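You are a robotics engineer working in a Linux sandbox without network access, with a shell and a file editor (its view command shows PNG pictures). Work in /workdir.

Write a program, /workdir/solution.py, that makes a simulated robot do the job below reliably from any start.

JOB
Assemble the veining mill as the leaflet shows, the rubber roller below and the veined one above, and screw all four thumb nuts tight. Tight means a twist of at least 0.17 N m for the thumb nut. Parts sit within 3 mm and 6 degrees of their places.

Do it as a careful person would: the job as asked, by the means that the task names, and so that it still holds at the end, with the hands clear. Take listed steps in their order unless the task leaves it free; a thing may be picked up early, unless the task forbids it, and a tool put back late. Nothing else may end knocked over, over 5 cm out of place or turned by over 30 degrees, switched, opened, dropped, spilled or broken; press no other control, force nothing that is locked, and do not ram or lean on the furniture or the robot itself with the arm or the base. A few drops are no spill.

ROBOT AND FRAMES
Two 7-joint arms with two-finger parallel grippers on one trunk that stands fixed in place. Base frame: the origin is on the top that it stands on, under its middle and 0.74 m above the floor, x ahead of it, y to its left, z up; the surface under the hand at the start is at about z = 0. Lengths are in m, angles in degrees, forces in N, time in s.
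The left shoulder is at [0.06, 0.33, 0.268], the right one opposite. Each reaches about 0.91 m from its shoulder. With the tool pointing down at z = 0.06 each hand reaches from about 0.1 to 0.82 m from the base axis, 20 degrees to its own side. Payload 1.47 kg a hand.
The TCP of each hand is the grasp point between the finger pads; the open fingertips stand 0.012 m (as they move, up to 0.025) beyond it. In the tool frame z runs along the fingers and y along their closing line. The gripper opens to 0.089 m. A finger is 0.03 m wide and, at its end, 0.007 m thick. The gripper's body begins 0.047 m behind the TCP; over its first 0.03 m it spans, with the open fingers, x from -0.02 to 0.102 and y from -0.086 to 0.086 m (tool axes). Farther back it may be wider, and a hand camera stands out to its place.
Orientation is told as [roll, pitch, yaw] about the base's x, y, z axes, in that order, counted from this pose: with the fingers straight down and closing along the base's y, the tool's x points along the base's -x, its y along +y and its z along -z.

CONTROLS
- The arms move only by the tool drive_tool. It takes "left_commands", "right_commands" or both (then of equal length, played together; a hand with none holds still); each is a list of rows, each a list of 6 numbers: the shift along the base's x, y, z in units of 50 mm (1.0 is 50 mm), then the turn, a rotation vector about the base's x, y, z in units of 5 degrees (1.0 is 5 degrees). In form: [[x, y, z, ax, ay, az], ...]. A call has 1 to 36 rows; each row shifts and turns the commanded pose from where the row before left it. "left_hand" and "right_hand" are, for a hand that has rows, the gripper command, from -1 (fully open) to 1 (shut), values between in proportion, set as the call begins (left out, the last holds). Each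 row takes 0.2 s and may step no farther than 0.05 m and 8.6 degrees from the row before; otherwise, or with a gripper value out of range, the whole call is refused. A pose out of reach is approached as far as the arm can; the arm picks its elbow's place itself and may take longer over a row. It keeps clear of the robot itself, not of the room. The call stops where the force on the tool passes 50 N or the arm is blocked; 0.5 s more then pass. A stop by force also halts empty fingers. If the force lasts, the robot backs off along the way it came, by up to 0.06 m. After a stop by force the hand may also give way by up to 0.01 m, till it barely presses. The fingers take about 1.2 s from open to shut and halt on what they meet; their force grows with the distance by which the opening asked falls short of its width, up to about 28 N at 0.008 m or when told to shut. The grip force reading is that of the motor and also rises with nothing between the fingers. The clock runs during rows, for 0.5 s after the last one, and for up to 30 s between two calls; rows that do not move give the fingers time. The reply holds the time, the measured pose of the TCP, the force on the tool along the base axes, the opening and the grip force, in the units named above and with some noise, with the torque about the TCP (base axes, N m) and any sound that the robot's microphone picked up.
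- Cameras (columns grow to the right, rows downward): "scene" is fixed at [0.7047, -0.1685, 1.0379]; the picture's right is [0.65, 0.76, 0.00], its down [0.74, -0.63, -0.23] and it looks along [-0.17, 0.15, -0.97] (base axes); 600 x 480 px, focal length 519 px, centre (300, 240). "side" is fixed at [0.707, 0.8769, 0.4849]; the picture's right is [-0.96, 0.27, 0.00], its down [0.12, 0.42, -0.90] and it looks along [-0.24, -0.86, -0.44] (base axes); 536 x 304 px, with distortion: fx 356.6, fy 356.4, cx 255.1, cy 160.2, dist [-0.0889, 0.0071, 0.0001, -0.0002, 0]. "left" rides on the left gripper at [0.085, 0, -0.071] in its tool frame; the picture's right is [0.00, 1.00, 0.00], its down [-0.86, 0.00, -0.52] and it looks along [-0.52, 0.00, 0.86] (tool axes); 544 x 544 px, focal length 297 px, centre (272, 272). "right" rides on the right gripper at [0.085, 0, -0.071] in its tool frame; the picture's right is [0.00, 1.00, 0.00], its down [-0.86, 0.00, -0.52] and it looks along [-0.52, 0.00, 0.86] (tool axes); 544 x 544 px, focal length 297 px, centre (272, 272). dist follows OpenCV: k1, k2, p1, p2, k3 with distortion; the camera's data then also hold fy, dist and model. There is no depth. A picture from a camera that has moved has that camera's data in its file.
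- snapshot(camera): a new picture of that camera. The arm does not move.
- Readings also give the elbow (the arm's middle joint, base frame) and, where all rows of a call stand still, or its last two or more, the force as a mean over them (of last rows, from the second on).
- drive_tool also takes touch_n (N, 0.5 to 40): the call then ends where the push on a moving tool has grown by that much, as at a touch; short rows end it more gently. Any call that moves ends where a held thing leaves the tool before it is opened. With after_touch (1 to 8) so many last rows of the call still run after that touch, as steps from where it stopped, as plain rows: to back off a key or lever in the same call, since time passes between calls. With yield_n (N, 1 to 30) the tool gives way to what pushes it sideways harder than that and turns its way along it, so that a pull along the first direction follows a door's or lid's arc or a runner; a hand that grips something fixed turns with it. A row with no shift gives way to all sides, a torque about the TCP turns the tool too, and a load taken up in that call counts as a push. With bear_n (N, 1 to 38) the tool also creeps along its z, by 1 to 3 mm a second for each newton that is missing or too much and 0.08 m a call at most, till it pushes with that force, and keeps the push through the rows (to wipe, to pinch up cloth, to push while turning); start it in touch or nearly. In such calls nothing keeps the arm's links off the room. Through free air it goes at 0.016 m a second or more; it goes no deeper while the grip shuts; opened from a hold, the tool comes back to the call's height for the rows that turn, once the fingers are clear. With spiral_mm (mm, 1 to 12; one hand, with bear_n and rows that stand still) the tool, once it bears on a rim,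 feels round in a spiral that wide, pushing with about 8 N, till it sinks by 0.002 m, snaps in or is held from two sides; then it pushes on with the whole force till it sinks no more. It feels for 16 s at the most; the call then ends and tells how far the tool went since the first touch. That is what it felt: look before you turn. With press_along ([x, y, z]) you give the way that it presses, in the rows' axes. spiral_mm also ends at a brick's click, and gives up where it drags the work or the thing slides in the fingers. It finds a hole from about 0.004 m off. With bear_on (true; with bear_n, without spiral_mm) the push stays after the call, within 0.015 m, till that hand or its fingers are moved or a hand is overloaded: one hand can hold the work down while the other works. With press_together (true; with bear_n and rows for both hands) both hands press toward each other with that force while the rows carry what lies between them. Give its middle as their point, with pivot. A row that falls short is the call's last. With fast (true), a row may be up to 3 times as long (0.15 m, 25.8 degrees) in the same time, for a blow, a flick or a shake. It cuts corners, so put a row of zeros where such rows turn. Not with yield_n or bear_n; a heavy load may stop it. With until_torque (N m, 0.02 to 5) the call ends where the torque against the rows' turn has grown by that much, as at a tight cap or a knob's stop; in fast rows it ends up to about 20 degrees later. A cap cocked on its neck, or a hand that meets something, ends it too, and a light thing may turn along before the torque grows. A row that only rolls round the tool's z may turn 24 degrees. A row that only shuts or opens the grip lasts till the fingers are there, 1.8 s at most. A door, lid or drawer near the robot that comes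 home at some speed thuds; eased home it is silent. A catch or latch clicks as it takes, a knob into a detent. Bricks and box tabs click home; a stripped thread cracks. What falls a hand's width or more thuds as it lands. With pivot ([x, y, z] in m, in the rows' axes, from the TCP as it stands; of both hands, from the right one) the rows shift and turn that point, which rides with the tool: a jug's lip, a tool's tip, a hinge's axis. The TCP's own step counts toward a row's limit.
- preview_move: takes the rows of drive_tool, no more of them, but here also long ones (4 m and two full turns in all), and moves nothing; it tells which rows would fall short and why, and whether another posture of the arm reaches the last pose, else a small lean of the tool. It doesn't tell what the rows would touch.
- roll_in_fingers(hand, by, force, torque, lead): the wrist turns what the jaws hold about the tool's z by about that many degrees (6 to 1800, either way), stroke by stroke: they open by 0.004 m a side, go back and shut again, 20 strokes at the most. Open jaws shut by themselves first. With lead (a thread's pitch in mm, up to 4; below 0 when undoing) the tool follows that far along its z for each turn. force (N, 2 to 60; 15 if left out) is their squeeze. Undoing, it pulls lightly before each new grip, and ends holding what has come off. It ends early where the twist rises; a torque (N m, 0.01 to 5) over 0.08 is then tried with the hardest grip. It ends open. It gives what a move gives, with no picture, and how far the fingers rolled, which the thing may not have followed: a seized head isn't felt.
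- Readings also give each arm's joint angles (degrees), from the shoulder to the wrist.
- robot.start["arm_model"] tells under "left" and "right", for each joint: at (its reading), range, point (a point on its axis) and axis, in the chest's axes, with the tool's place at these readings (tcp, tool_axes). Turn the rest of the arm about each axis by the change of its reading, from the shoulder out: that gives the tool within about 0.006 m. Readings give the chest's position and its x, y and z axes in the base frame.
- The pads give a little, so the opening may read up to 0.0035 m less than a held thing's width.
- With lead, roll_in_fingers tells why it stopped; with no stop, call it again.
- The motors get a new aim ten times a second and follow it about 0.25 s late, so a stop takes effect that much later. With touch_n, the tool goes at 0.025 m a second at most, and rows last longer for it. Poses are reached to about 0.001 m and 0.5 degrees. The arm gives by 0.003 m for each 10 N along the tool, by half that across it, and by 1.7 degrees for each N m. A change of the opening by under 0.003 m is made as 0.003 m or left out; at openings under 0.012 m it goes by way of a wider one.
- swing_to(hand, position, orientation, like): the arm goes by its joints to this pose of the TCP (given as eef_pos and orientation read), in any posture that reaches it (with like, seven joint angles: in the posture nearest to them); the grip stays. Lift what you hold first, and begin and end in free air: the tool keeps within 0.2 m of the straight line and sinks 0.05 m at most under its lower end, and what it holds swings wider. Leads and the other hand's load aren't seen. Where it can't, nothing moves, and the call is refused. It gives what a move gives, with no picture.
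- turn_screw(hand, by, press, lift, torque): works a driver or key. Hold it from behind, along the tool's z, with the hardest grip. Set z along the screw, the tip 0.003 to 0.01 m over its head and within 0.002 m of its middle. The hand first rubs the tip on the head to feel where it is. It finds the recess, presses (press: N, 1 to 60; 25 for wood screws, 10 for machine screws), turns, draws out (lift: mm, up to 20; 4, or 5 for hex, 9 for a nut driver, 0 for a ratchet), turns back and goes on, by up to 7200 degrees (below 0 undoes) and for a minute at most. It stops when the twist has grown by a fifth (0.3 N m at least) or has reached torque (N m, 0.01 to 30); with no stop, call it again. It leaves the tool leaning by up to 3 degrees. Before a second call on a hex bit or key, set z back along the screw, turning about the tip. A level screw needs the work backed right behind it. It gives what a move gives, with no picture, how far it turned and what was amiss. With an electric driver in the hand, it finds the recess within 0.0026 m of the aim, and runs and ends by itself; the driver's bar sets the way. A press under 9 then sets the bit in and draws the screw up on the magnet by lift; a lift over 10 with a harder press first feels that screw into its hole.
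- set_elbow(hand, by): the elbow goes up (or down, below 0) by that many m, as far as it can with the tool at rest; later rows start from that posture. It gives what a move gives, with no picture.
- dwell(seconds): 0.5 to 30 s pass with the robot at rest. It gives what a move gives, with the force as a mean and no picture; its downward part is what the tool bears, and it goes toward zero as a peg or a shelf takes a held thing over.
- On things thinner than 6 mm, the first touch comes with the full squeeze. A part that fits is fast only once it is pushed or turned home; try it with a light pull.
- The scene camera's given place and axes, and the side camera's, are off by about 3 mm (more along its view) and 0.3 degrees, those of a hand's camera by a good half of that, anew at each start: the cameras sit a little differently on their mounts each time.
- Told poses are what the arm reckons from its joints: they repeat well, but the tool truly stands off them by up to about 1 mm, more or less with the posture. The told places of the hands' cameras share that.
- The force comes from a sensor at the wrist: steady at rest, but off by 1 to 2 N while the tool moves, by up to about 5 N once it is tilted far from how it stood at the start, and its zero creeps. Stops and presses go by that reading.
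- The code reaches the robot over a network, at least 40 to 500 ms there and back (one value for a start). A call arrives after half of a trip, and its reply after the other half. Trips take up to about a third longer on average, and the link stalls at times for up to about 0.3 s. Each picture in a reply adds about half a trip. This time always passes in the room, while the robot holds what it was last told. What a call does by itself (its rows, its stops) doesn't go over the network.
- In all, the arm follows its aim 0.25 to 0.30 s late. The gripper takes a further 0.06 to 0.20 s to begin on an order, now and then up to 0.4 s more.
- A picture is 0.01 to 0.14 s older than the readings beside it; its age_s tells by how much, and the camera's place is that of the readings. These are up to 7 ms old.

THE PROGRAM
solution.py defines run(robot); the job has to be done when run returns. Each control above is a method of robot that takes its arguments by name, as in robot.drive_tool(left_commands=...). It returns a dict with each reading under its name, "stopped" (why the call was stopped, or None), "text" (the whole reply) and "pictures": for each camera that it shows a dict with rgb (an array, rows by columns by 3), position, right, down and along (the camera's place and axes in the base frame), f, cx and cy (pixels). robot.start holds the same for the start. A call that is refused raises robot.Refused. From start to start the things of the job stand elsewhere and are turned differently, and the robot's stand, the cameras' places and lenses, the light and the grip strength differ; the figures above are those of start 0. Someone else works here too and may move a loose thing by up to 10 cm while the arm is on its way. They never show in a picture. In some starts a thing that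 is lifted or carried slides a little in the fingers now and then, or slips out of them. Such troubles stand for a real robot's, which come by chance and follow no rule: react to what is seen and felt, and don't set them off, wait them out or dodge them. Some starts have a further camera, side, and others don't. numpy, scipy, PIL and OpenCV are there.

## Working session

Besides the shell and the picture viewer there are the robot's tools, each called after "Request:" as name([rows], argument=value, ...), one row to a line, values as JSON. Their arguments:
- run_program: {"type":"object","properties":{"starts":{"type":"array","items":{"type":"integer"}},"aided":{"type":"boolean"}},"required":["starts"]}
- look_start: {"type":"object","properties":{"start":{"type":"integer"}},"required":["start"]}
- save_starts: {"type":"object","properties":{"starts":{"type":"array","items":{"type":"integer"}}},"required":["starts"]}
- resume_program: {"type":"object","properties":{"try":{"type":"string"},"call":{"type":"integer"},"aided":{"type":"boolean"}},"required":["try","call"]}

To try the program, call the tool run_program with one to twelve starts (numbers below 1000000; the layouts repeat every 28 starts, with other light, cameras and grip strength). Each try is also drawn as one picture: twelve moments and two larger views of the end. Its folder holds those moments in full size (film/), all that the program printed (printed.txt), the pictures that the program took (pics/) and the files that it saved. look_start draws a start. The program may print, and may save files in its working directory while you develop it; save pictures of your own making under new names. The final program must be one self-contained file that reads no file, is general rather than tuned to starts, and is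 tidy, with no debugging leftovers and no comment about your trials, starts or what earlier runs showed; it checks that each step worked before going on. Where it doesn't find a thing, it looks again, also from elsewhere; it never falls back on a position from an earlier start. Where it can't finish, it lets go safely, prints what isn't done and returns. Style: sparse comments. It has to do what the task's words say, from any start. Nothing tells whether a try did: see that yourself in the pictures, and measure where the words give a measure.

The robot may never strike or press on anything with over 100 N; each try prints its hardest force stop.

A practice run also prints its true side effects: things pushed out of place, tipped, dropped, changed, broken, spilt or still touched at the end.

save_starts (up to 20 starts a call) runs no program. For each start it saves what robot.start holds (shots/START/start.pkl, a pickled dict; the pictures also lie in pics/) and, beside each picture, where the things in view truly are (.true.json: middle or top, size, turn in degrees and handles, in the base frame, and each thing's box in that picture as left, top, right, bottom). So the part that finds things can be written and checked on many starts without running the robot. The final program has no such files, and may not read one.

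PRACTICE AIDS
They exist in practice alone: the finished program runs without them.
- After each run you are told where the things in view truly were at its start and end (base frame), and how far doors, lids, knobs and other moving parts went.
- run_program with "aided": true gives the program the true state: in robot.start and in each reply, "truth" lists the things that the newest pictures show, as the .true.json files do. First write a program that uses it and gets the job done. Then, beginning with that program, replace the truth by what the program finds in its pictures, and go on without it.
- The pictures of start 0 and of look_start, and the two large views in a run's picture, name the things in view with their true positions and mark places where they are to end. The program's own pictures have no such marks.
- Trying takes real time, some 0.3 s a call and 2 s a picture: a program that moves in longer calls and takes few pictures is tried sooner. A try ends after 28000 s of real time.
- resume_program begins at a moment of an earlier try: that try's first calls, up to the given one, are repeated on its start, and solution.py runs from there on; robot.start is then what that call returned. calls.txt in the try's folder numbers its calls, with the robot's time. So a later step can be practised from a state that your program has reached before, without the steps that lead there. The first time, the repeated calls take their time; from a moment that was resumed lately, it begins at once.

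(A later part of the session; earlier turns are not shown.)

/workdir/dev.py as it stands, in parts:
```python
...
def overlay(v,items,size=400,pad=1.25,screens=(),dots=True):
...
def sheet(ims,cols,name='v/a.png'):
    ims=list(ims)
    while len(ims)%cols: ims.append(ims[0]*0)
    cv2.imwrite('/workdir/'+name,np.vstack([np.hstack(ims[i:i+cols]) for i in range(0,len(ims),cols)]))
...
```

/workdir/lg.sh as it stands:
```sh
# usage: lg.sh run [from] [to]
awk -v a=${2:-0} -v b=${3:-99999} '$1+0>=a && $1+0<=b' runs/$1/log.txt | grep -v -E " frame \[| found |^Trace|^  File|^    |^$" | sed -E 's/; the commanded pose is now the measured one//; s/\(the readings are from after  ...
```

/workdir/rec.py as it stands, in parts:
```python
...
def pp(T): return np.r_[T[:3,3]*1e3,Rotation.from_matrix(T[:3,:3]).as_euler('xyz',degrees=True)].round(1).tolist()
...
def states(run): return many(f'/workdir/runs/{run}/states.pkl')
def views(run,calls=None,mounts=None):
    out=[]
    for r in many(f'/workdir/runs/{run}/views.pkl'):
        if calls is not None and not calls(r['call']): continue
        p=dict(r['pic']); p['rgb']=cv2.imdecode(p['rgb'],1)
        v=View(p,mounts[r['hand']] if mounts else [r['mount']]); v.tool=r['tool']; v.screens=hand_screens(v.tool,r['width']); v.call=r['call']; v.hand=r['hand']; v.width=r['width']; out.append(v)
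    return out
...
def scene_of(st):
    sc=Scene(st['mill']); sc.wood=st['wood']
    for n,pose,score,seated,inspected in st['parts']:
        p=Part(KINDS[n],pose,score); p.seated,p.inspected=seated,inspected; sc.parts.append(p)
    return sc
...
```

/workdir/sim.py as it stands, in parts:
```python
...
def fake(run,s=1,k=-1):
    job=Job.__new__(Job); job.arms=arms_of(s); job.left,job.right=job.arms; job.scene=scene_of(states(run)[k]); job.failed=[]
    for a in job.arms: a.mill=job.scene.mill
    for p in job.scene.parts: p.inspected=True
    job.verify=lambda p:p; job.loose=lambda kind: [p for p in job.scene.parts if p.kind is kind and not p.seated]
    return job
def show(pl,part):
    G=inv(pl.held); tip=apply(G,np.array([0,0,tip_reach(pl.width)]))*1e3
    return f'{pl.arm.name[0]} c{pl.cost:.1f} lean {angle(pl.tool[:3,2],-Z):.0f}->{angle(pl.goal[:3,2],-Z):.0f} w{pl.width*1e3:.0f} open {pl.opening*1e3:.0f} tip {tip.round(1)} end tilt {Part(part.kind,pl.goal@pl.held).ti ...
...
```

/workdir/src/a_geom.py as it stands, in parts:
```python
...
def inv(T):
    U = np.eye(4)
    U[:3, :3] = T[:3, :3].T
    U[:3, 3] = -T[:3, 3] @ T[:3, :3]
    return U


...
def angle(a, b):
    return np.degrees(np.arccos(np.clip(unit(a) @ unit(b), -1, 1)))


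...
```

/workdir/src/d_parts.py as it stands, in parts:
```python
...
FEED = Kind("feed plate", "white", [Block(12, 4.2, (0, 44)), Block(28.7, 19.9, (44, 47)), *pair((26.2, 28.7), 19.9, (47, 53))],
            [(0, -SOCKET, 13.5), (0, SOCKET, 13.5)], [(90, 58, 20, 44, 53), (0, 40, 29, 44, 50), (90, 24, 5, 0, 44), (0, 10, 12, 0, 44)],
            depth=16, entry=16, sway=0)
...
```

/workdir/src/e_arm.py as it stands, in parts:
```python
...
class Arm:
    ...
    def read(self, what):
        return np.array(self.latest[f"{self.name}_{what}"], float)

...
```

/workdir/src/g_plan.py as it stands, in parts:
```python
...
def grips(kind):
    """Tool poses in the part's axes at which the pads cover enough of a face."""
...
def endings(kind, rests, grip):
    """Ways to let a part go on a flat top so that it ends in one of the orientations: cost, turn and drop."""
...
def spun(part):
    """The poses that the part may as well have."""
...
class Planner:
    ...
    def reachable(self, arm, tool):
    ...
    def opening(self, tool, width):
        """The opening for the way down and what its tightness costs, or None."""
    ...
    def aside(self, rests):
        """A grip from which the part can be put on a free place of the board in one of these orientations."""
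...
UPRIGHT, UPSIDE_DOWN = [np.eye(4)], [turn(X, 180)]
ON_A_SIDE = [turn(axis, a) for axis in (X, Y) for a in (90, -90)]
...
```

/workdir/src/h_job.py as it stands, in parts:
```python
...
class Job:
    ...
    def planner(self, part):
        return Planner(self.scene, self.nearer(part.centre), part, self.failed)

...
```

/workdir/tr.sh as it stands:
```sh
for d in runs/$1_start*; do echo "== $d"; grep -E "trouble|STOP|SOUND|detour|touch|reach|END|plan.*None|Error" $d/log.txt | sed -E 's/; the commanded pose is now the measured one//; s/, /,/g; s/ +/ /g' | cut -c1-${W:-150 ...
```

Request:
run_program(starts=[112,116,117,118,120,121,124,125], aided=true)

```text
start 112: the program ran to its end; ended at 3207 s after 2194 calls; force stops 0; side effects: mill nut1 on the floor; picture: runs/035_start112/film.png
truly, at the start (base frame, m): feed plate middle [0.475, -0.294, 0.036], turned 54.0 degrees; bottom bearing middle [0.613, 0.19, 0.022], turned -36.0 degrees; middle bearing middle [0.368, 0.407, 0.03], turned 125.0 degrees; top bearing middle [0.327, 0.062, 0.02], turned 36.0 degrees; spring pad middle [0.522, 0.117, 0.015], turned -145.0 degrees; yoke bar middle [0.634, 0.345, 0.014], turned -22.0 degrees; feed plate middle [0.602, 0.082, 0.036], turned 34.0 degrees; bottom bearing middle [0.56, 0.425, 0.022], turned 114.0 degrees; middle bearing middle [0.393, 0.202, 0.03], turned 99.0 degrees; top bearing middle [0.321, 0.198, 0.02], turned -13.0 degrees; spring pad middle [0.292, 0.318, 0.015], turned 29.0 degrees; yoke bar middle [0.433, 0.385, 0.014], turned 36.0 degrees; rubber roller middle [0.478, -0.129, 0.029], turned -4.0 degrees; veined roller middle [0.622, -0.225, 0.033], turned 103.0 degrees; thumb nut middle [0.579, 0.34, 0.017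], turned 158.0 degrees; thumb nut middle [0.311, 0.366, 0.017], turned -17.0 degrees
truly, at the end (base frame, m): feed plate middle [0.469, 0.02, 0.05], turned 90.0 degrees; bottom bearing middle [0.425, 0.078, 0.036], turned -90.0 degrees; middle bearing middle [0.425, 0.078, 0.07], turned 90.0 degrees; top bearing middle [0.425, 0.078, 0.102], turned 90.0 degrees; spring pad middle [0.424, 0.078, 0.112], turned -148.0 degrees; yoke bar middle [0.425, 0.078, 0.124], turned -90.0 degrees; feed plate middle [0.381, 0.02, 0.05], turned 90.0 degrees; bottom bearing middle [0.425, -0.038, 0.036], turned 90.0 degrees; middle bearing middle [0.425, -0.038, 0.07], turned 90.0 degrees; top bearing middle [0.425, -0.038, 0.102], turned -90.0 degrees; spring pad middle [0.424, -0.038, 0.112], turned 45.0 degrees; yoke bar middle [0.424, -0.039, 0.124], turned -90.0 degrees; rubber roller middle [0.425, 0.02, 0.049], turned -90.0 degrees; veined roller middle [0.425, 0.032, 0.091], turned 90.0 degrees; thumb nut middle [0.399, -0.038, 0.141], turned -38.0 degrees; thumb nut middle [-0.14, 0.788, -0.732], turned -48.0 degrees
undone ['1 x thumb nut not fitted']
_install(self,kind,seat)
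                                                            ~~~~~~~~^^^^^^^^^^^^^^^^
  File "solution.py", line 1650, in install
    raise Trouble(f"a {kind.name} could not be fitted: {reason}")
<run_path>.Trouble: a thumb nut could not be fitted: no thumb nut is to be seen

start 116: the program ran to its end; ended at 1046 s after 603 calls; force stops 0; side effects: none; picture: runs/035_start116/film.png
truly, at the start (base frame, m): feed plate middle [0.566, 0.196, 0.036], turned -76.0 degrees; bottom bearing middle [0.516, 0.323, 0.022], turned 93.0 degrees; middle bearing middle [0.639, 0.289, 0.026], turned -103.0 degrees; top bearing middle [0.431, 0.236, 0.02], turned -92.0 degrees; spring pad middle [0.625, 0.166, 0.015], turned 99.0 degrees; yoke bar middle [0.317, 0.265, 0.014], turned -73.0 degrees; feed plate middle [0.599, -0.103, 0.036], turned -155.0 degrees; bottom bearing middle [0.35, 0.385, 0.022], turned 137.0 degrees; middle bearing middle [0.326, 0.198, 0.03], turned 117.0 degrees; top bearing middle [0.536, 0.444, 0.015], turned -88.0 degrees; spring pad middle [0.269, 0.379, 0.008], turned 165.0 degrees; yoke bar middle [0.398, 0.424, 0.014], turned 4.0 degrees; rubber roller middle [0.592, -0.304, 0.029], turned -67.0 degrees; veined roller middle [0.453, -0.166, 0.033], turned 90.0 degrees; thumb nut middle [0.356, 0.327, 0.017], turned 83.0 degrees; thumb nut middle [0.627, 0.392, 0.017], turned 106.0 degrees
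truly, at the end (base frame, m): feed plate middle [0.469, 0.02, 0.05], turned -90.0 degrees; bottom bearing middle [0.425, -0.038, 0.036], turned 90.0 degrees; middle bearing middle [0.425, -0.038, 0.07], turned -90.0 degrees; top bearing middle [0.425, -0.038, 0.102], turned -90.0 degrees; spring pad middle [0.424, -0.038, 0.112], turned 56.0 degrees; yoke bar middle [0.424, 0.077, 0.124], turned -90.0 degrees; feed plate middle [0.381, 0.02, 0.05], turned 90.0 degrees; bottom bearing middle [0.425, 0.078, 0.036], turned 90.0 degrees; middle bearing middle [0.425, 0.078, 0.07], turned 90.0 degrees; top bearing middle [0.425, 0.078, 0.102], turned -90.0 degrees; spring pad middle [0.425, 0.078, 0.112], turned -167.0 degrees; yoke bar middle [0.424, -0.037, 0.124], turned 90.0 degrees; rubber roller middle [0.425, 0.02, 0.049], turned -90.0 degrees; veined roller middle [0.424, 0.032, 0.091], turned 90.0 degrees; thumb nut middle [0.399, 0.078, 0.141], turned -54.0 degrees; thumb nut middle [0.399, -0.038, 0.141], turned -91.0 degrees
undone []

start 117: the program ran to its end; ended at 1062 s after 553 calls; force stops 0; side effects: none; picture: runs/035_start117/film.png
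truly, at the start (base frame, m): feed plate middle [0.561, -0.141, 0.036], turned -82.0 degrees; bottom bearing middle [0.624, 0.237, 0.022], turned 145.0 degrees; middle bearing middle [0.523, 0.045, 0.03], turned 176.0 degrees; top bearing middle [0.641, 0.325, 0.019], turned 47.0 degrees; spring pad middle [0.328, 0.025, 0.015], turned 159.0 degrees; yoke bar middle [0.422, 0.241, 0.014], turned 126.0 degrees; feed plate middle [0.439, -0.121, 0.036], turned -44.0 degrees; bottom bearing middle [0.632, 0.051, 0.022], turned 53.0 degrees; middle bearing middle [0.35, 0.29, 0.03], turned 153.0 degrees; top bearing middle [0.391, 0.16, 0.02], turned 15.0 degrees; spring pad middle [0.364, 0.439, 0.01], turned 11.0 degrees; yoke bar middle [0.627, 0.401, 0.014], turned -26.0 degrees; rubber roller middle [0.337, -0.161, 0.029], turned -83.0 degrees; veined roller middle [0.526, -0.25, 0.033], turned 19.0 degrees; thumb nut middle [0.496, 0.428, 0.017], turned -2.0 degrees; thumb nut middle [0.36, 0.363, 0.017], turned 167.0 degrees
truly, at the end (base frame, m): feed plate middle [0.381, 0.02, 0.05], turned -90.0 degrees; bottom bearing middle [0.425, -0.038, 0.036], turned 90.0 degrees; middle bearing middle [0.425, 0.078, 0.07], turned 90.0 degrees; top bearing middle [0.425, 0.078, 0.102], turned 90.0 degrees; spring pad middle [0.425, -0.038, 0.112], turned -23.0 degrees; yoke bar middle [0.425, 0.078, 0.124], turned -90.0 degrees; feed plate middle [0.469, 0.02, 0.05], turned 90.0 degrees; bottom bearing middle [0.425, 0.078, 0.036], turned 90.0 degrees; middle bearing middle [0.425, -0.038, 0.07], turned -90.0 degrees; top bearing middle [0.425, -0.038, 0.102], turned -90.0 degrees; spring pad middle [0.425, 0.078, 0.112], turned -89.0 degrees; yoke bar middle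 [0.425, -0.038, 0.124], turned 90.0 degrees; rubber roller middle [0.425, 0.02, 0.049], turned 90.0 degrees; veined roller middle [0.425, 0.033, 0.091], turned 90.0 degrees; thumb nut middle [0.399, 0.078, 0.141], turned 116.0 degrees; thumb nut middle [0.451, -0.038, 0.141], turned 40.0 degrees
undone []

start 118: the program ran to its end; ended at 958 s after 517 calls; force stops 0; side effects: none; picture: runs/035_start118/film.png
truly, at the start (base frame, m): feed plate middle [0.571, -0.125, 0.036], turned 130.0 degrees; bottom bearing middle [0.569, 0.14, 0.022], turned 84.0 degrees; middle bearing middle [0.61, 0.419, 0.03], turned -38.0 degrees; top bearing middle [0.442, 0.173, 0.02], turned 14.0 degrees; spring pad middle [0.515, 0.395, 0.015], turned 88.0 degrees; yoke bar middle [0.343, 0.261, 0.014], turned 57.0 degrees; feed plate middle [0.403, -0.137, 0.036], turned -111.0 degrees; bottom bearing middle [0.527, 0.231, 0.022], turned 63.0 degrees; middle bearing middle [0.292, 0.412, 0.03], turned -137.0 degrees; top bearing middle [0.35, 0.176, 0.02], turned -51.0 degrees; spring pad middle [0.396, 0.42, 0.015], turned 160.0 degrees; yoke bar middle [0.375, 0.338, 0.014], turned -70.0 degrees; rubber roller middle [0.597, -0.289, 0.029], turned -41.0 degrees; veined roller middle [0.388, -0.261, 0.033], turned 7.0 degrees; thumb nut middle [0.62, 0.127, 0.017], turned 127.0 degrees; thumb nut middle [0.463, 0.416, 0.017], turned 55.0 degrees
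truly, at the end (base frame, m): feed plate middle [0.469, 0.02, 0.05], turned 90.0 degrees; bottom bearing middle [0.425, -0.038, 0.036], turned 90.0 degrees; middle bearing middle [0.425, -0.038, 0.07], turned -90.0 degrees; top bearing middle [0.425, -0.038, 0.102], turned -90.0 degrees; spring pad middle [0.425, 0.078, 0.112], turned 46.0 degrees; yoke bar middle [0.425, 0.077, 0.124], turned 90.0 degrees; feed plate middle [0.381, 0.02, 0.05], turned -90.0 degrees; bottom bearing middle [0.425, 0.078, 0.036], turned 90.0 degrees; middle bearing middle [0.425, 0.078, 0.07], turned -90.0 degrees; top bearing middle [0.425, 0.078, 0.102], turned -90.0 degrees; spring pad middle [0.424, -0.038, 0.112], turned 28.0 degrees; yoke bar middle [0.425, -0.038, 0.124], turned -90.0 degrees; rubber roller middle [0.425, 0.021, 0.049], turned -90.0 degrees; veined roller middle [0.426, 0.032, 0.091], turned 90.0 degrees; thumb nut middle [0.399, 0.078, 0.141], turned 7.0 degrees; thumb nut middle [0.451, 0.078, 0.141], turned -36.0 degrees
undone []

start 120: the program ran to its end; ended at 962 s after 548 calls; force stops 0; side effects: none; picture: runs/035_start120/film.png
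truly, at the start (base frame, m): feed plate middle [0.401, -0.15, 0.036], turned 1.0 degrees; bottom bearing middle [0.446, 0.297, 0.022], turned 98.0 degrees; middle bearing middle [0.536, 0.378, 0.03], turned -75.0 degrees; top bearing middle [0.354, 0.183, 0.02], turned -34.0 degrees; spring pad middle [0.536, 0.05, 0.015], turned -141.0 degrees; yoke bar middle [0.607, 0.404, 0.014], turned 33.0 degrees; feed plate middle [0.364, 0.266, 0.036], turned 90.0 degrees; bottom bearing middle [0.546, 0.231, 0.022], turned 117.0 degrees; middle bearing middle [0.632, 0.318, 0.03], turned -64.0 degrees; top bearing middle [0.294, 0.37, 0.02], turned -22.0 degrees; spring pad middle [0.451, 0.377, 0.015], turned 166.0 degrees; yoke bar middle [0.389, 0.352, 0.014], turned 80.0 degrees; rubber roller middle [0.595, -0.2, 0.029], turned 103.0 degrees; veined roller middle [0.473, -0.305, 0.033], turned 63.0 degrees; thumb nut middle [0.409, 0.428, 0.017], turned 134.0 degrees; thumb nut middle [0.314, 0.423, 0.017], turned 5.0 degrees
truly, at the end (base frame, m): feed plate middle [0.381, 0.02, 0.05], turned 90.0 degrees; bottom bearing middle [0.425, -0.038, 0.036], turned 90.0 degrees; middle bearing middle [0.425, -0.038, 0.07], turned -90.0 degrees; top bearing middle [0.425, 0.078, 0.102], turned -90.0 degrees; spring pad middle [0.425, 0.078, 0.112], turned -140.0 degrees; yoke bar middle [0.424, -0.038, 0.124], turned 90.0 degrees; feed plate middle [0.469, 0.02, 0.05], turned 90.0 degrees; bottom bearing middle [0.425, 0.078, 0.036], turned 90.0 degrees; middle bearing middle [0.425, 0.078, 0.07], turned -90.0 degrees; top bearing middle [0.425, -0.038, 0.102], turned -90.0 degrees; spring pad middle [0.424, -0.038, 0.112], turned 37.0 degrees; yoke bar middle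 [0.425, 0.077, 0.124], turned 90.0 degrees; rubber roller middle [0.424, 0.02, 0.049], turned 90.0 degrees; veined roller middle [0.424, 0.032, 0.091], turned 90.0 degrees; thumb nut middle [0.451, 0.078, 0.141], turned -74.0 degrees; thumb nut middle [0.451, -0.038, 0.141], turned 137.0 degrees
undone []

start 121: the program ran to its end; ended at 881 s after 538 calls; force stops 0; side effects: none; picture: runs/035_start121/film.png
truly, at the start (base frame, m): feed plate middle [0.603, 0.037, 0.036], turned -101.0 degrees; bottom bearing middle [0.439, 0.237, 0.022], turned -143.0 degrees; middle bearing middle [0.396, 0.427, 0.03], turned 36.0 degrees; top bearing middle [0.532, 0.017, 0.02], turned -172.0 degrees; spring pad middle [0.322, 0.067, 0.015], turned -110.0 degrees; yoke bar middle [0.352, 0.323, 0.014], turned -136.0 degrees; feed plate middle [0.596, -0.162, 0.036], turned -14.0 degrees; bottom bearing middle [0.527, -0.054, 0.022], turned -174.0 degrees; middle bearing middle [0.448, 0.376, 0.03], turned 9.0 degrees; top bearing middle [0.451, 0.322, 0.02], turned -141.0 degrees; spring pad middle [0.537, 0.171, 0.015], turned -63.0 degrees; yoke bar middle [0.598, 0.178, 0.014], turned 157.0 degrees; rubber roller middle [0.566, -0.322, 0.029], turned -129.0 degrees; veined roller middle [0.415, -0.234, 0.043], turned 90.0 degrees; thumb nut middle [0.597, 0.313, 0.017], turned -152.0 degrees; thumb nut middle [0.297, 0.383, 0.017], turned -170.0 degrees
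truly, at the end (base frame, m): feed plate middle [0.381, 0.02, 0.05], turned -90.0 degrees; bottom bearing middle [0.425, 0.078, 0.036], turned -90.0 degrees; middle bearing middle [0.425, 0.078, 0.07], turned -90.0 degrees; top bearing middle [0.425, -0.038, 0.102], turned -90.0 degrees; spring pad middle [0.425, 0.078, 0.112], turned -45.0 degrees; yoke bar middle [0.425, -0.039, 0.124], turned -90.0 degrees; feed plate middle [0.469, 0.02, 0.05], turned -90.0 degrees; bottom bearing middle [0.425, -0.038, 0.036], turned -90.0 degrees; middle bearing middle [0.425, -0.038, 0.07], turned 90.0 degrees; top bearing middle [0.425, 0.078, 0.102], turned -90.0 degrees; spring pad middle [0.426, -0.038, 0.112], turned -23.0 degrees; yoke bar middle [0.425, 0.077, 0.124], turned -90.0 degrees; rubber roller middle [0.425, 0.02, 0.049], turned -90.0 degrees; veined roller middle [0.426, 0.033, 0.091], turned 90.0 degrees; thumb nut middle [0.399, -0.038, 0.141], turned 23.0 degrees; thumb nut middle [0.451, -0.038, 0.141], turned 23.0 degrees
undone []

start 124: the program ran to its end; ended at 950 s after 528 calls; force stops 0; side effects: none; picture: runs/035_start124/film.png
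truly, at the start (base frame, m): feed plate middle [0.549, -0.02, 0.036], turned -166.0 degrees; bottom bearing middle [0.568, 0.275, 0.022], turned -160.0 degrees; middle bearing middle [0.433, 0.371, 0.03], turned 1.0 degrees; top bearing middle [0.55, 0.153, 0.02], turned 24.0 degrees; spring pad middle [0.623, 0.259, 0.015], turned -139.0 degrees; yoke bar middle [0.461, 0.155, 0.014], turned 167.0 degrees; feed plate middle [0.622, 0.12, 0.036], turned -109.0 degrees; bottom bearing middle [0.504, 0.227, 0.022], turned -50.0 degrees; middle bearing middle [0.342, 0.187, 0.03], turned 138.0 degrees; top bearing middle [0.284, 0.28, 0.017], turned -106.0 degrees; spring pad middle [0.629, 0.211, 0.015], turned 51.0 degrees; yoke bar middle [0.299, 0.373, 0.014], turned 162.0 degrees; rubber roller middle [0.582, -0.13, 0.029], turned 160.0 degrees; veined roller middle [0.415, -0.234, 0.043], turned 90.0 degrees; thumb nut middle [0.404, 0.439, 0.011], turned -73.0 degrees; thumb nut middle [0.423, 0.271, 0.017], turned -124.0 degrees
truly, at the end (base frame, m): feed plate middle [0.536, -0.037, 0.03], turned 166.0 degrees; bottom bearing middle [0.568, 0.275, 0.022], turned -160.0 degrees; middle bearing middle [0.433, 0.371, 0.03], turned 1.0 degrees; top bearing middle [0.55, 0.153, 0.02], turned 24.0 degrees; spring pad middle [0.623, 0.259, 0.015], turned -139.0 degrees; yoke bar middle [0.461, 0.155, 0.014], turned 167.0 degrees; feed plate middle [0.469, 0.02, 0.05], turned -90.0 degrees; bottom bearing middle [0.504, 0.227, 0.022], turned -50.0 degrees; middle bearing middle [0.342, 0.187, 0.03], turned 138.0 degrees; top bearing middle [0.284, 0.28, 0.017], turned -106.0 degrees; spring pad middle [0.629, 0.211, 0.015], turned 51.0 degrees; yoke bar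 middle [0.299, 0.373, 0.014], turned 162.0 degrees; rubber roller middle [0.565, -0.121, 0.029], turned 161.0 degrees; veined roller middle [0.415, -0.234, 0.043], turned 90.0 degrees; thumb nut middle [0.404, 0.439, 0.011], turned -73.0 degrees; thumb nut middle [0.423, 0.271, 0.017], turned -124.0 degrees
undone ['1 x feed plate not fitted', '2 x bottom bearing not fitted', '1 x rubber roller not fitted', '2 x middle bearing not fitted', '1 x veined roller not fitted', '2 x top bearing not fitted', '2 x spring pad not fitted', '2 x yoke bar not fitted', '4 x thumb nut not fitted']
stall(self,kind,seat)
                                                            ~~~~~~~~^^^^^^^^^^^^^^^^
  File "solution.py", line 1650, in install
    raise Trouble(f"a {kind.name} could not be fitted: {reason}")
<run_path>.Trouble: a feed plate could not be fitted: the part is not where it was

start 125: the program ran to its end; ended at 805 s after 507 calls; force stops 0; side effects: none; picture: runs/035_start125/film.png
truly, at the start (base frame, m): feed plate middle [0.611, -0.155, 0.036], turned -111.0 degrees; bottom bearing middle [0.635, 0.405, 0.022], turned -173.0 degrees; middle bearing middle [0.351, -0.125, 0.03], turned -111.0 degrees; top bearing middle [0.293, 0.311, 0.02], turned 56.0 degrees; spring pad middle [0.31, 0.146, 0.015], turned -17.0 degrees; yoke bar middle [0.534, 0.318, 0.014], turned 119.0 degrees; feed plate middle [0.446, 0.155, 0.036], turned 12.0 degrees; bottom bearing middle [0.462, 0.34, 0.022], turned -110.0 degrees; middle bearing middle [0.408, 0.278, 0.03], turned -65.0 degrees; top bearing middle [0.538, 0.093, 0.02], turned -64.0 degrees; spring pad middle [0.542, 0.171, 0.015], turned -62.0 degrees; yoke bar middle [0.311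, 0.387, 0.014], turned -96.0 degrees; rubber roller middle [0.496, -0.32, 0.029], turned 96.0 degrees; veined roller middle [0.362, -0.281, 0.033], turned -158.0 degrees; thumb nut middle [0.48, 0.424, 0.017], turned -90.0 degrees; thumb nut middle [0.622, 0.264, 0.017], turned -74.0 degrees
truly, at the end (base frame, m): feed plate middle [0.469, 0.02, 0.05], turned -90.0 degrees; bottom bearing middle [0.425, -0.038, 0.036], turned 90.0 degrees; middle bearing middle [0.425, -0.038, 0.07], turned 90.0 degrees; top bearing middle [0.425, -0.038, 0.102], turned 90.0 degrees; spring pad middle [0.425, 0.078, 0.112], turned -23.0 degrees; yoke bar middle [0.425, -0.038, 0.124], turned 90.0 degrees; feed plate middle [0.381, 0.02, 0.05], turned -90.0 degrees; bottom bearing middle [0.425, 0.078, 0.036], turned -90.0 degrees; middle bearing middle [0.425, 0.078, 0.07], turned -90.0 degrees; top bearing middle [0.425, 0.078, 0.102], turned -90.0 degrees; spring pad middle [0.424, -0.038, 0.112], turned -46.0 degrees; yoke bar middle [0.425, 0.077, 0.124], turned -90.0 degrees; rubber roller middle [0.425, 0.02, 0.049], turned 90.0 degrees; veined roller middle [0.425, 0.033, 0.091], turned 90.0 degrees; thumb nut middle [0.399, 0.078, 0.141], turned 141.0 degrees; thumb nut middle [0.451, -0.038, 0.141], turned 90.0 degrees
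undone []
```

```bash
cd /workdir; cat o1.txt | cut -c1-250; sh tr.sh 035 | awk '{print}' | uniq -f2 -c | cut -c1-170 | head -110
```

```text
021_start57 truth 16:  | yoke bar [0.3  0.44] s0.35 t12 1mm 45s
021_start58 truth 16:  24s
021_start59 truth 16:  | bottom bearing [0.61 0.39] s0.37 t1 1mm 45s
021_start60 truth 16:  31s
021_start61 truth 16:  | bottom bearing ranks [0, 2] | bottom bearing [0.63 0.05] s0.27 t2 2mm 162s
021_start63 truth 16:  | veined roller [ 0.41 -0.23] s0.38 t0 1mm | rubber roller [ 0.49 -0.32] s0.36 t0 1mm | bottom bearing [ 0.59 -0.12] s0.38 t0 1mm 104s
021_start66 truth 16:  | bottom bearing [ 0.63 -0.02] s0.38 t1 2mm 56s
021_start67 truth 16:  39s
021_start68 truth 16:  | feed plate [ 0.55 -0.02] s0.39 t1 4mm | feed plate [0.62 0.12] s0.37 t1 3mm | yoke bar [0.3  0.38] s0.36 t4 2mm 92s
021_start70 truth 16:  36s
021_start71 truth 16:  45s
021_start72 truth 16:  | bottom bearing ranks [0, 2] 38s
      1 == runs/035_start112
      1  173 304.0 trouble the part is not where it was 
      1  413 724.2 STOP stopped (left hand): the held thing left the tool 
      1  413 724.2 trouble the arm was stopped on its way 
      1  414 725.4 SOUND ['heard: thud,thud,thud,thud'] 
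     16  833 1330.8 trouble no thumb nut is to be seen 
      1 2194 3206.7 END ['1 x thumb nut not fitted'] 215.536237888 
      1 == runs/035_start116
      1  465 804.0 trouble the part is not where it was 
      1  603 1046.1 END [] 91.307222858 
      1 == runs/035_start117
      1  165 315.2 trouble the part is not where it was 
      1  553 1061.8 END [] 95.141466413 
      1 == runs/035_start118
      1  178 329.6 trouble the part is not where it was 
      1  517 958.3 END [] 72.896652904 
      1 == runs/035_start120
      1  548 962.3 END [] 80.284234501 
      1 == runs/035_start121
      1  186 296.2 trouble the part is not where it was 
      1  538 880.6 END [] 80.367512769 
      1 == runs/035_start124
      1  96 178.6 STOP stopped in row 8 (left hand): the held thing left the tool 
      1  96 178.6 trouble the arm was stopped on its way 
      2  109 194.7 plan feed plate False None 
      1  130 248.1 detour rubber roller 1 ('right',0.0,[582.0,-129.9,49.2,-180.0,-0.1,-19.4],[-0.0,0.0,20.1,180.0,0.0,180.0],[565.0,-120.6,48.9,180.0,0.0,-19.
      1  136 259.7 trouble the part is not where it was 
      1  136 259.7 plan feed plate False None 
      1  147 276.3 detour rubber roller 1 ('right',0.4,[585.2,-120.8,49.3,180.0,0.2,160.5],[0.0,-0.0,20.1,180.0,0.0,-0.0],[565.0,-120.6,48.9,180.0,0.0,160.5])
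      1  162 304.9 plan feed plate False None 
      1  173 324.4 detour rubber roller 1 ('right',0.0,[565.1,-120.7,48.9,-180.0,-0.2,-19.3],[-0.0,0.0,20.1,180.0,0.0,180.0],[565.0,-120.6,48.9,180.0,0.0,-19.
      1  188 354.0 plan feed plate False None 
      1  199 369.9 detour rubber roller 1 ('right',0.4,[565.1,-120.6,48.7,-180.0,0.2,160.7],[0.0,-0.0,20.1,180.0,0.0,-0.0],[565.0,-120.6,48.9,180.0,0.0,160.7]
      1  214 397.9 plan feed plate False None 
      1  225 417.1 detour rubber roller 1 ('right',0.4,[565.2,-120.6,48.8,-180.0,0.2,160.6],[0.0,-0.0,20.1,180.0,0.0,-0.0],[565.0,-120.6,48.9,180.0,0.0,160.6]
      1  240 444.6 plan feed plate False None 
      1  251 463.6 detour rubber roller 1 ('right',0.0,[565.2,-119.9,48.8,180.0,-0.2,-19.4],[-0.0,0.0,20.1,180.0,0.0,180.0],[565.0,-120.6,48.9,180.0,0.0,-19.4
      1  266 491.6 plan feed plate False None 
      1  277 507.5 detour rubber roller 1 ('right',0.0,[565.2,-120.8,49.1,180.0,-0.2,-19.4],[-0.0,0.0,20.1,180.0,0.0,180.0],[565.0,-120.6,48.9,180.0,0.0,-19.4
      1  292 536.2 plan feed plate False None 
      1  303 552.3 detour rubber roller 1 ('right',0.0,[565.0,-120.1,49.0,180.0,-0.2,-19.4],[-0.0,0.0,20.1,180.0,0.0,180.0],[565.0,-120.6,48.9,180.0,0.0,-19.4
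      1  318 581.0 plan feed plate False None 
      1  329 596.6 detour rubber roller 1 ('right',0.4,[564.8,-120.7,48.7,-180.0,0.2,160.7],[0.0,-0.0,20.1,180.0,0.0,-0.0],[565.0,-120.6,48.9,180.0,0.0,160.7]
      1  344 624.3 plan feed plate False None 
      1  355 644.9 detour rubber roller 1 ('right',0.0,[565.0,-120.5,49.0,180.0,-0.2,-19.3],[-0.0,0.0,20.1,180.0,0.0,180.0],[565.0,-120.6,48.9,180.0,0.0,-19.3
      1  370 674.0 plan feed plate False None 
      1  381 689.8 detour rubber roller 1 ('right',0.0,[564.9,-120.9,49.1,180.0,-0.2,-19.4],[-0.0,0.0,20.1,180.0,0.0,180.0],[565.0,-120.6,48.9,180.0,0.0,-19.4
      1  396 718.7 plan feed plate False None 
      1  407 734.0 detour rubber roller 1 ('right',0.0,[565.0,-120.5,48.8,180.0,-0.2,-19.4],[-0.0,0.0,20.1,180.0,0.0,180.0],[565.0,-120.6,48.9,180.0,0.0,-19.4
      1  422 762.0 plan feed plate False None 
      1  433 777.8 detour rubber roller 1 ('right',0.4,[565.1,-121.2,49.0,-180.0,0.2,160.7],[0.0,-0.0,20.1,180.0,0.0,-0.0],[565.0,-120.6,48.9,180.0,0.0,160.7]
      1  448 805.8 plan feed plate False None 
      1  459 824.9 detour rubber roller 1 ('right',0.0,[565.2,-120.7,48.8,-180.0,-0.2,-19.3],[-0.0,0.0,20.1,180.0,0.0,180.0],[565.0,-120.6,48.9,180.0,0.0,-19.
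      1  474 854.3 plan feed plate False None 
      1  485 871.5 detour rubber roller 1 ('right',0.4,[565.1,-120.1,48.8,-180.0,0.2,160.7],[0.0,-0.0,20.1,180.0,0.0,-0.0],[565.0,-120.6,48.9,180.0,0.0,160.7]
      1  500 899.6 plan feed plate False None 
      1  511 919.3 detour rubber roller 1 ('right',0.0,[565.0,-120.0,49.0,180.0,-0.2,-19.3],[-0.0,0.0,20.1,180.0,0.0,180.0],[565.0,-120.6,48.9,180.0,0.0,-19.3
      1  528 949.5 END ['1 x feed plate not fitted','2 x bottom bearing not fitted','1 x rubber roller not fitted','2 x middle bearing not fitted','1 x veined
      1 == runs/035_start125
      1  507 804.6 END [] 69.553656049 
```

```bash
cd /workdir && W=200 sh lg.sh 035_start124 60 300 | head -70
```

```text
 77 101.6 calib left [425.1,19.5,9,-0,-0,89.9] [1.1,-1,-3.2,0,-0.3,-0] 0.44949844356385676 
 88 148.2 inspect feed plate [0.6221 0.1191 0.0354] 0 0.31 
 88 148.2 ===== feed plate [ 0. -44. 14.] 
 88 148.2 plan feed plate True ('left',2.8,0.068,[550.9,-25.9,70,180,10,-76.3],[-0,-6.3,61,-180,10,-90],[475.4,19.5,83.5,-180,10,-0.1]) 
 93 170.5 hover [-0.0005 -0.0011 0. ] 0.1 0.38 <o001>
 95 176.3 gripped 0.058 27.5 [0.1,0,-0.5,-0,0.2,-0.1] [-0.6 0.3 0.2] 
 95 176.3 legs [[551.8,19.4,157,-180,10,-0.1],[475.4,19.5,225,-180,10,-0.1]] 
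 96 178.6 STOP stopped in row 8 (left hand): the held thing left the tool 
 96 178.6 carry stopped in row 8 (left hand): the held thing left the tool [549.8,-26.7,149.1,-179.8,9.9,-76.3] 0.0115 
 96 178.6 trouble the arm was stopped on its way 
 109 194.7 inspect feed plate [ 0.5365 -0.0372 0.0297] 68 0.36 
 109 194.7 plan feed plate False None 
 109 194.7 plan feed plate True ('left',1,0.074,[626.8,117.4,68.8,-180,5,-19],[-0,-5,59.8,-180,5,-90],[474.1,19.5,82.3,-180,5,-0.1]) 
 114 222.8 hover [-0.0009 0.0006 0. ] 0.0 0.4 <o002>
 116 228.7 gripped 0.058 27.5 [0.2,0.3,-0.1,-0.2,-0.1,-0] [-0.3 0. 0.6] 
 116 228.7 legs [[550.5,19.4,155.9,-180,5,-0.1],[474.1,19.5,223.8,-180,5,-0.1]] 
 123 238.2 in hand [0,0,-0] [ 0. -0.75 2.01] 0.2 <o003>
 124 240.1 lag [0.6 0.4] 
 126 244.3 down False height 0.8 stop 0.0 [0.2 0.3] [-0.4 -0.1] [-1.9 1.1 3.9] 
 130 248.1 seated [-0.2,-0.5,1.4,1.4,-0.2,-0.2] 0.59 <o004>
 130 248.1 ===== feed plate [ 0. 44. 14.] 
 130 248.1 plan feed plate False None 
 130 248.1 detour rubber roller 1 ('right',0,[582,-129.9,49.2,-180,-0.1,-19.4],[-0,0,20.1,180,0,180],[565,-120.6,48.9,180,0,-19.4]) 
 136 259.7 hover [-0.0008 0.0029 0. ] 2.5 0.09 <o005>
 136 259.7 trouble the part is not where it was 
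 136 259.7 plan feed plate False None 
 147 276.3 inspect rubber roller [ 0.5853 -0.1208 0.0292] 0 0.55 
 147 276.3 detour rubber roller 1 ('right',0.4,[585.2,-120.8,49.3,180,0.2,160.5],[0,-0,20.1,180,0,-0],[565,-120.6,48.9,180,0,160.5]) 
 152 287.3 hover [-0.0001 -0.0001 -0. ] 0.0 0.55 <o006>
 154 293.1 gripped 0.0396 27.4 [-0.6,0.4,-0.8,-0,0.2,-0.1] [-0.1 0. 0.2] 
 154 293.1 legs [[565,-120.6,136.2,180,0,160.5]] 
 159 298.8 in hand [-0,-0.1,-0.1] [-0.17 -0.2 0.35] 0.58 <o007>
 160 302.5 stand True [0.3,-0.4,-0.4,-0,-0.1,-0.2] [-0.3 0. -1.9] 
 162 304.9 plan feed plate False None 
 173 324.4 inspect rubber roller [ 0.5652 -0.1207 0.0288] 0 0.54 
 173 324.4 detour rubber roller 1 ('right',0,[565.1,-120.7,48.9,-180,-0.2,-19.3],[-0,0,20.1,180,0,180],[565,-120.6,48.9,180,0,-19.3]) 
 178 336.2 hover [-0.0002 0.0002 -0. ] 0.0 0.56 <o008>
 180 342.1 gripped 0.0396 27.9 [0.7,-0.3,-0.8,0.1,-0.1,0.1] [-0.2 0.2 0.3] 
 180 342.1 legs [[565,-120.6,136.2,180,0,-19.3]] 
 185 347.6 in hand [0,-0.3,-0] [-0. -0.22 -0.13] 0.64 <o009>
 186 351.2 stand True [0.1,-0.1,0.4,-0,-0.2,0.1] [-0.1 0.1 -2. ] 
 188 354.0 plan feed plate False None 
 199 369.9 inspect rubber roller [ 0.5651 -0.1206 0.0286] 0 0.56 
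 199 369.9 detour rubber roller 1 ('right',0.4,[565.1,-120.6,48.7,-180,0.2,160.7],[0,-0,20.1,180,0,-0],[565,-120.6,48.9,180,0,160.7]) 
 204 380.4 hover [ 0.0003 -0.0001 -0. ] 0.1 0.59 <o010>
 206 385.8 gripped 0.0396 28.1 [-0,0.4,-0.3,0,0.2,0.1] [-0.1 -0.6 0.3] 
 206 385.8 legs [[565,-120.6,136.2,180,0,160.7]] 
 211 391.3 in hand [0,-0.2,-0] [ 0.26 -0.19 -0.11] 0.6 <o011>
 212 395.1 stand True [-0.3,-0.3,0.3,0,-0.2,0] [-0.1 0. -2.1] 
 214 397.9 plan feed plate False None 
 225 417.1 inspect rubber roller [ 0.5653 -0.1206 0.0287] 0 0.56 
 225 417.1 detour rubber roller 1 ('right',0.4,[565.2,-120.6,48.8,-180,0.2,160.6],[0,-0,20.1,180,0,-0],[565,-120.6,48.9,180,0,160.6]) 
 230 427.1 hover [-0.0001 0. -0. ] 0.1 0.59 <o012>
 232 433.1 gripped 0.0396 27.9 [-0.6,-0,-0.5,0.1,0.1,0.1] [-0.2 0.2 0. ] 
 232 433.1 legs [[565,-120.6,136.2,180,0,160.6]] 
 237 438.7 in hand [-0,-0.1,0] [-0.33 -0.19 -0.07] 0.6 <o013>
 238 442.4 stand True [0.1,0.1,-0.1,0.1,-0.1,-0] [-0.1 0.1 -2.4] 
 240 444.6 plan feed plate False None 
 251 463.6 inspect rubber roller [ 0.5652 -0.12 0.0287] 0 0.55 
 251 463.6 detour rubber roller 1 ('right',0,[565.2,-119.9,48.8,180,-0.2,-19.4],[-0,0,20.1,180,0,180],[565,-120.6,48.9,180,0,-19.4]) 
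 256 474.1 hover [-0.0001 0. -0. ] 0.0 0.55 <o014>
 258 479.4 gripped 0.0396 28.2 [0.5,-0.2,-0.7,-0.1,0,0] [ 0. -0.1 0.1] 
 258 479.4 legs [[565,-120.6,136.2,180,0,-19.4]] 
 263 485.1 in hand [-0,-0.4,0] [ 0. -0.2 0.04] 0.64 <o015>
 264 488.8 stand True [0.1,-0.1,-0.2,-0.1,-0.2,-0.1] [-0.2 -0.1 -2.1] 
 266 491.6 plan feed plate False None 
 277 507.5 inspect rubber roller [ 0.5652 -0.1208 0.029 ] 0 0.55 
 277 507.5 detour rubber roller 1 ('right',0,[565.2,-120.8,49.1,180,-0.2,-19.4],[-0,0,20.1,180,0,180],[565,-120.6,48.9,180,0,-19.4]) 
 282 518.9 hover [ 0.0001 0.0001 -0. ] 0.0 0.54 <o016>
 284 524.2 gripped 0.0396 28.0 [0.4,-0.2,-0,-0.2,0,-0] [-0.4 -0.7 0.5] 
```

```bash
cd /workdir && W=220 sh lg.sh 035_start112 385 480 | head -40; cat > t2.py <<'E'
exec(open("/workdir/rec.py").read())
V=views('035_start124',lambda c:96<c<110)
sc=scene_of(states('035_start124')[1]); p=[p for p in sc.parts if p.kind is FEED and not p.seated][0]
print(pp(p.pose),pp(inv(sc.mill)@p.pose))
sheet([overlay(v,[(FEED.shape,p.pose)],420,2.2) for v in V[-3:]],3)
E
python t2.py
```

```text
 388 680.6 hover [ 0.0001 -0.0001 -0. ] 0.2 0.59 <o041>
 390 686.3 gripped 0.0179 27.9 [0.3,-0.3,0.1,0.1,0.2,0] [-0.5 -0.6 0.3] 
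 390 686.3 legs [[503.8,148.8,97.5,-180,-0,-0],[425,78.4,194,-180,-0,-0]] 
 397 696.9 in hand [-0,0,-0] [-0. -0.02 -0.15] 0.5 <o042>
 398 698.9 lag [ 0. -0.] 
 400 703.4 down False height -0.1 stop 0.0 [ 0.7 -0.6] [ 0.6 -0.5] [ 0.1 -0.2 2.6] 
 404 706.9 seated [0,-0.4,-0.2,-0.1,-0.1,-0] 0.67 <o043>
 404 706.9 ===== thumb nut [-58. -26. 119.] 
 404 706.9 plan thumb nut True ('left',0.3,0.04,[315.1,364.7,39,180,0,-24.5],[0,4,30,180,0,90],[450.9,-41.7,158,-180,0,-90]) 
 409 714.7 hover [-0.0005 -0.0003 -0. ] 0.0 0.7 <o044>
 411 720.1 gripped 0.0248 28.4 [-0,0.2,0.4,0,0,0.1] [-0.2 -0.5 0.3] 
 411 720.1 legs [[489.8,147.6,100,-180,0,-90],[450.9,-41.7,194,-180,0,-90]] 
 413 724.2 STOP stopped (left hand): the held thing left the tool 
 413 724.2 carry stopped (left hand): the held thing left the tool [476.7,185.6,108.4,179.3,1,-81.7] 0.0 
 413 724.2 trouble the arm was stopped on its way 
 414 725.4 SOUND ['heard: thud,thud,thud,thud'] 
[560.5, -42.6, 19.6, 0.6, -67.6, -13.3] [-61.9, -135.4, 10.6, 0.6, -67.6, -103.2]
```

View /workdir/v/a.png

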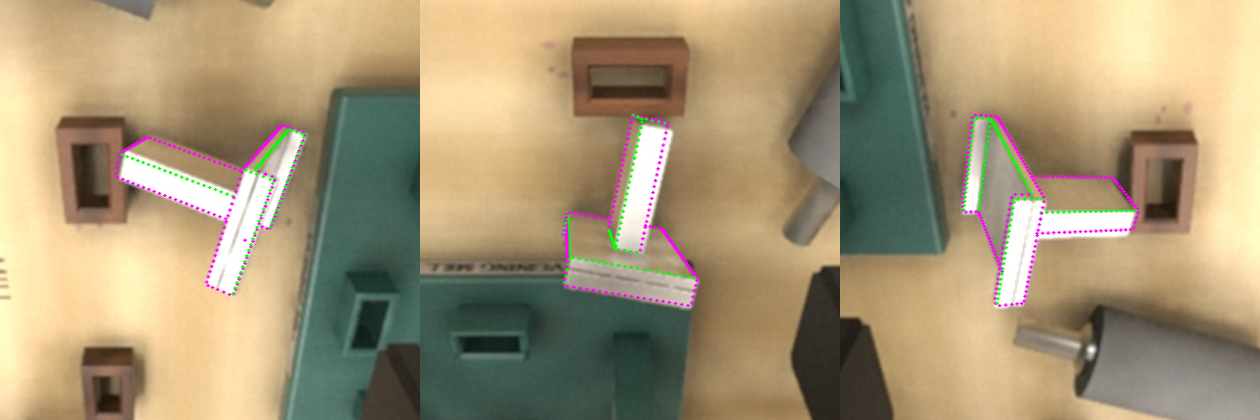

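```bash
cd /workdir && cat rc2.py; cat > t2.py <<'E'
exec(open("/workdir/sim.py").read())
job=fake('035_start124',1,1); sc=job.scene; p=[p for p in sc.parts if p.kind is FEED and not p.seated][0]
pl=job.planner(p)
for name,rests in (('up',UPRIGHT),('side',ON_A_SIDE),('down',UPSIDE_DOWN)):
    C=collections.Counter()
    for g in grips(FEED):
        for T in spun(p):
            tool=T@g.pose
            if tool[2,2]>-0.4: continue
            E=endings(FEED,rests,g); key=(round(g.width*1e3),round(angle(tool[:3,2],-Z)/10)*10)
            if not E: C[key+('no ending',)]+=1; continue
            if pl.opening(tool,g.width) is None: C[key+('no opening',)]+=1; continue
            if not any(pl.reachable(a,tool) for a in job.arms): C[key+('no reach',)]+=1; continue
            C[key+('ok',)]+=1
    print(name,sorted(C.items()))
    plan=pl.aside(rests); print(plan and show(plan,p))
E
OMP_NUM_THREADS=1 python t2.py
```

```text
exec(open("/workdir/rc.py").read().rsplit("if __"+"name__",1)[0])
import warnings; warnings.simplefilter('ignore')
rng=np.random.default_rng(int(sys.argv[1]))
for name in sys.argv[2:]:
    kind=globals()[name]; job=stage(kind); sc=job.scene; obs=Obstacles(sc.solids()); res=[]
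    for n in range(14):
        for _ in range(1000):
            rn=rng.choice(['up'] if kind.spin is X else ['up','up','x','y','inv']); R=RESTS[rn]
            if kind is FEED and rn in 'xy': R=turn({'x':X,'y':Y}[rn],70)
            loc=np.array([rng.uniform(-0.14,0.14),rng.uniform(-0.12,0.13),0]); place=apply(sc.mill,loc); yaw=rng.uniform(0,360)
            pose=sc.rest(kind,turn(Z,yaw)@R,place); on=abs(loc[0])<0.082 and abs(loc[1])<0.063
            if on: pose=lift(pose,0.0135)
            if obs.gap(apply(pose,kind.shape.skin))>0.0002: break
        r=attempt(job,kind,pose); res.append(r[-1] in 'lr')
        if not res[-1]: print('  ',name,rn,r,'on' if on else 'by',(loc*1e3).round(),round(yaw),flush=True)
    print(name,sum(res),'/',len(res),flush=True)
up [((10, 0, 'no ending'), 100), ((10, 10, 'no ending'), 160), ((10, 10, 'no opening'), 40), ((10, 20, 'no ending'), 136), ((10, 20, 'no opening'), 62), ((10, 30, 'no ending'), 114), ((10, 30, 'no opening'), 88), ((10, 40, 'no ending'), 100), ((10, 40, 'no opening'), 94), ((10, 50, 'no ending'), 88), ((10, 50, 'no opening'), 104), ((10, 60, 'no ending'), 86), ((10, 60, 'no opening'), 222), ((40, 0, 'no ending'), 28), ((40, 10, 'no ending'), 46), ((40, 10, 'no opening'), 12), ((40, 20, 'no ending'), 34), ((40, 20, 'no opening'), 28), ((40, 30, 'no ending'), 34), ((40, 30, 'no opening'), 36), ((40, 40, 'no ending'), 28), ((40, 40, 'no opening'), 44), ((40, 50, 'no ending'), 24), ((40, 50, 'no opening'), 72), ((40, 60, 'no ending'), 28), ((40, 60, 'no opening'), 220)]
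None
side [((10, 0, 'no opening'), 95), ((10, 0, 'ok'), 5), ((10, 10, 'no opening'), 179), ((10, 10, 'ok'), 21), ((10, 20, 'no opening'), 164), ((10, 20, 'ok'), 34), ((10, 30, 'no opening'), 176), ((10, 30, 'ok'), 26), ((10, 40, 'no ending'), 12), ((10, 40, 'no opening'), 156), ((10, 40, 'no reach'), 26), ((10, 50, 'no ending'), 53), ((10, 50, 'no opening'), 127), ((10, 50, 'no reach'), 12), ((10, 60, 'no ending'), 222), ((10, 60, 'no opening'), 80), ((10, 60, 'no reach'), 6), ((40, 0, 'no opening'), 14), ((40, 0, 'ok'), 14), ((40, 10, 'no opening'), 38), ((40, 10, 'ok'), 20), ((40, 20, 'no opening'), 30), ((40, 20, 'ok'), 32), ((40, 30, 'no opening'), 36), ((40, 30, 'ok'), 34), ((40, 40, 'no ending'), 8), ((40, 40, 'no opening'), 36), ((40, 40, 'ok'), 28), ((40, 50, 'no ending'), 38), ((40, 50, 'no opening'), 44), ((40, 50, 'no reach'), 14), ((40, 60, 'no ending'), 220), ((40, 60, 'no opening'), 16), ((40, 60, 'no reach'), 12)]
l c3.2 lean 12->10 w10 open 26 tip [-0.4  0.  21.9] end tilt 90 at [0.54 0.02 0.06]
down [((10, 0, 'no ending'), 100), ((10, 10, 'no ending'), 200), ((10, 20, 'no ending'), 198), ((10, 30, 'no ending'), 202), ((10, 40, 'no ending'), 194), ((10, 50, 'no ending'), 148), ((10, 50, 'no opening'), 44), ((10, 60, 'no ending'), 231), ((10, 60, 'no opening'), 73), ((10, 60, 'no reach'), 4), ((40, 0, 'no ending'), 28), ((40, 10, 'no ending'), 58), ((40, 20, 'no ending'), 62), ((40, 30, 'no ending'), 70), ((40, 40, 'no ending'), 72), ((40, 50, 'no ending'), 96), ((40, 60, 'no ending'), 248)]
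None
```

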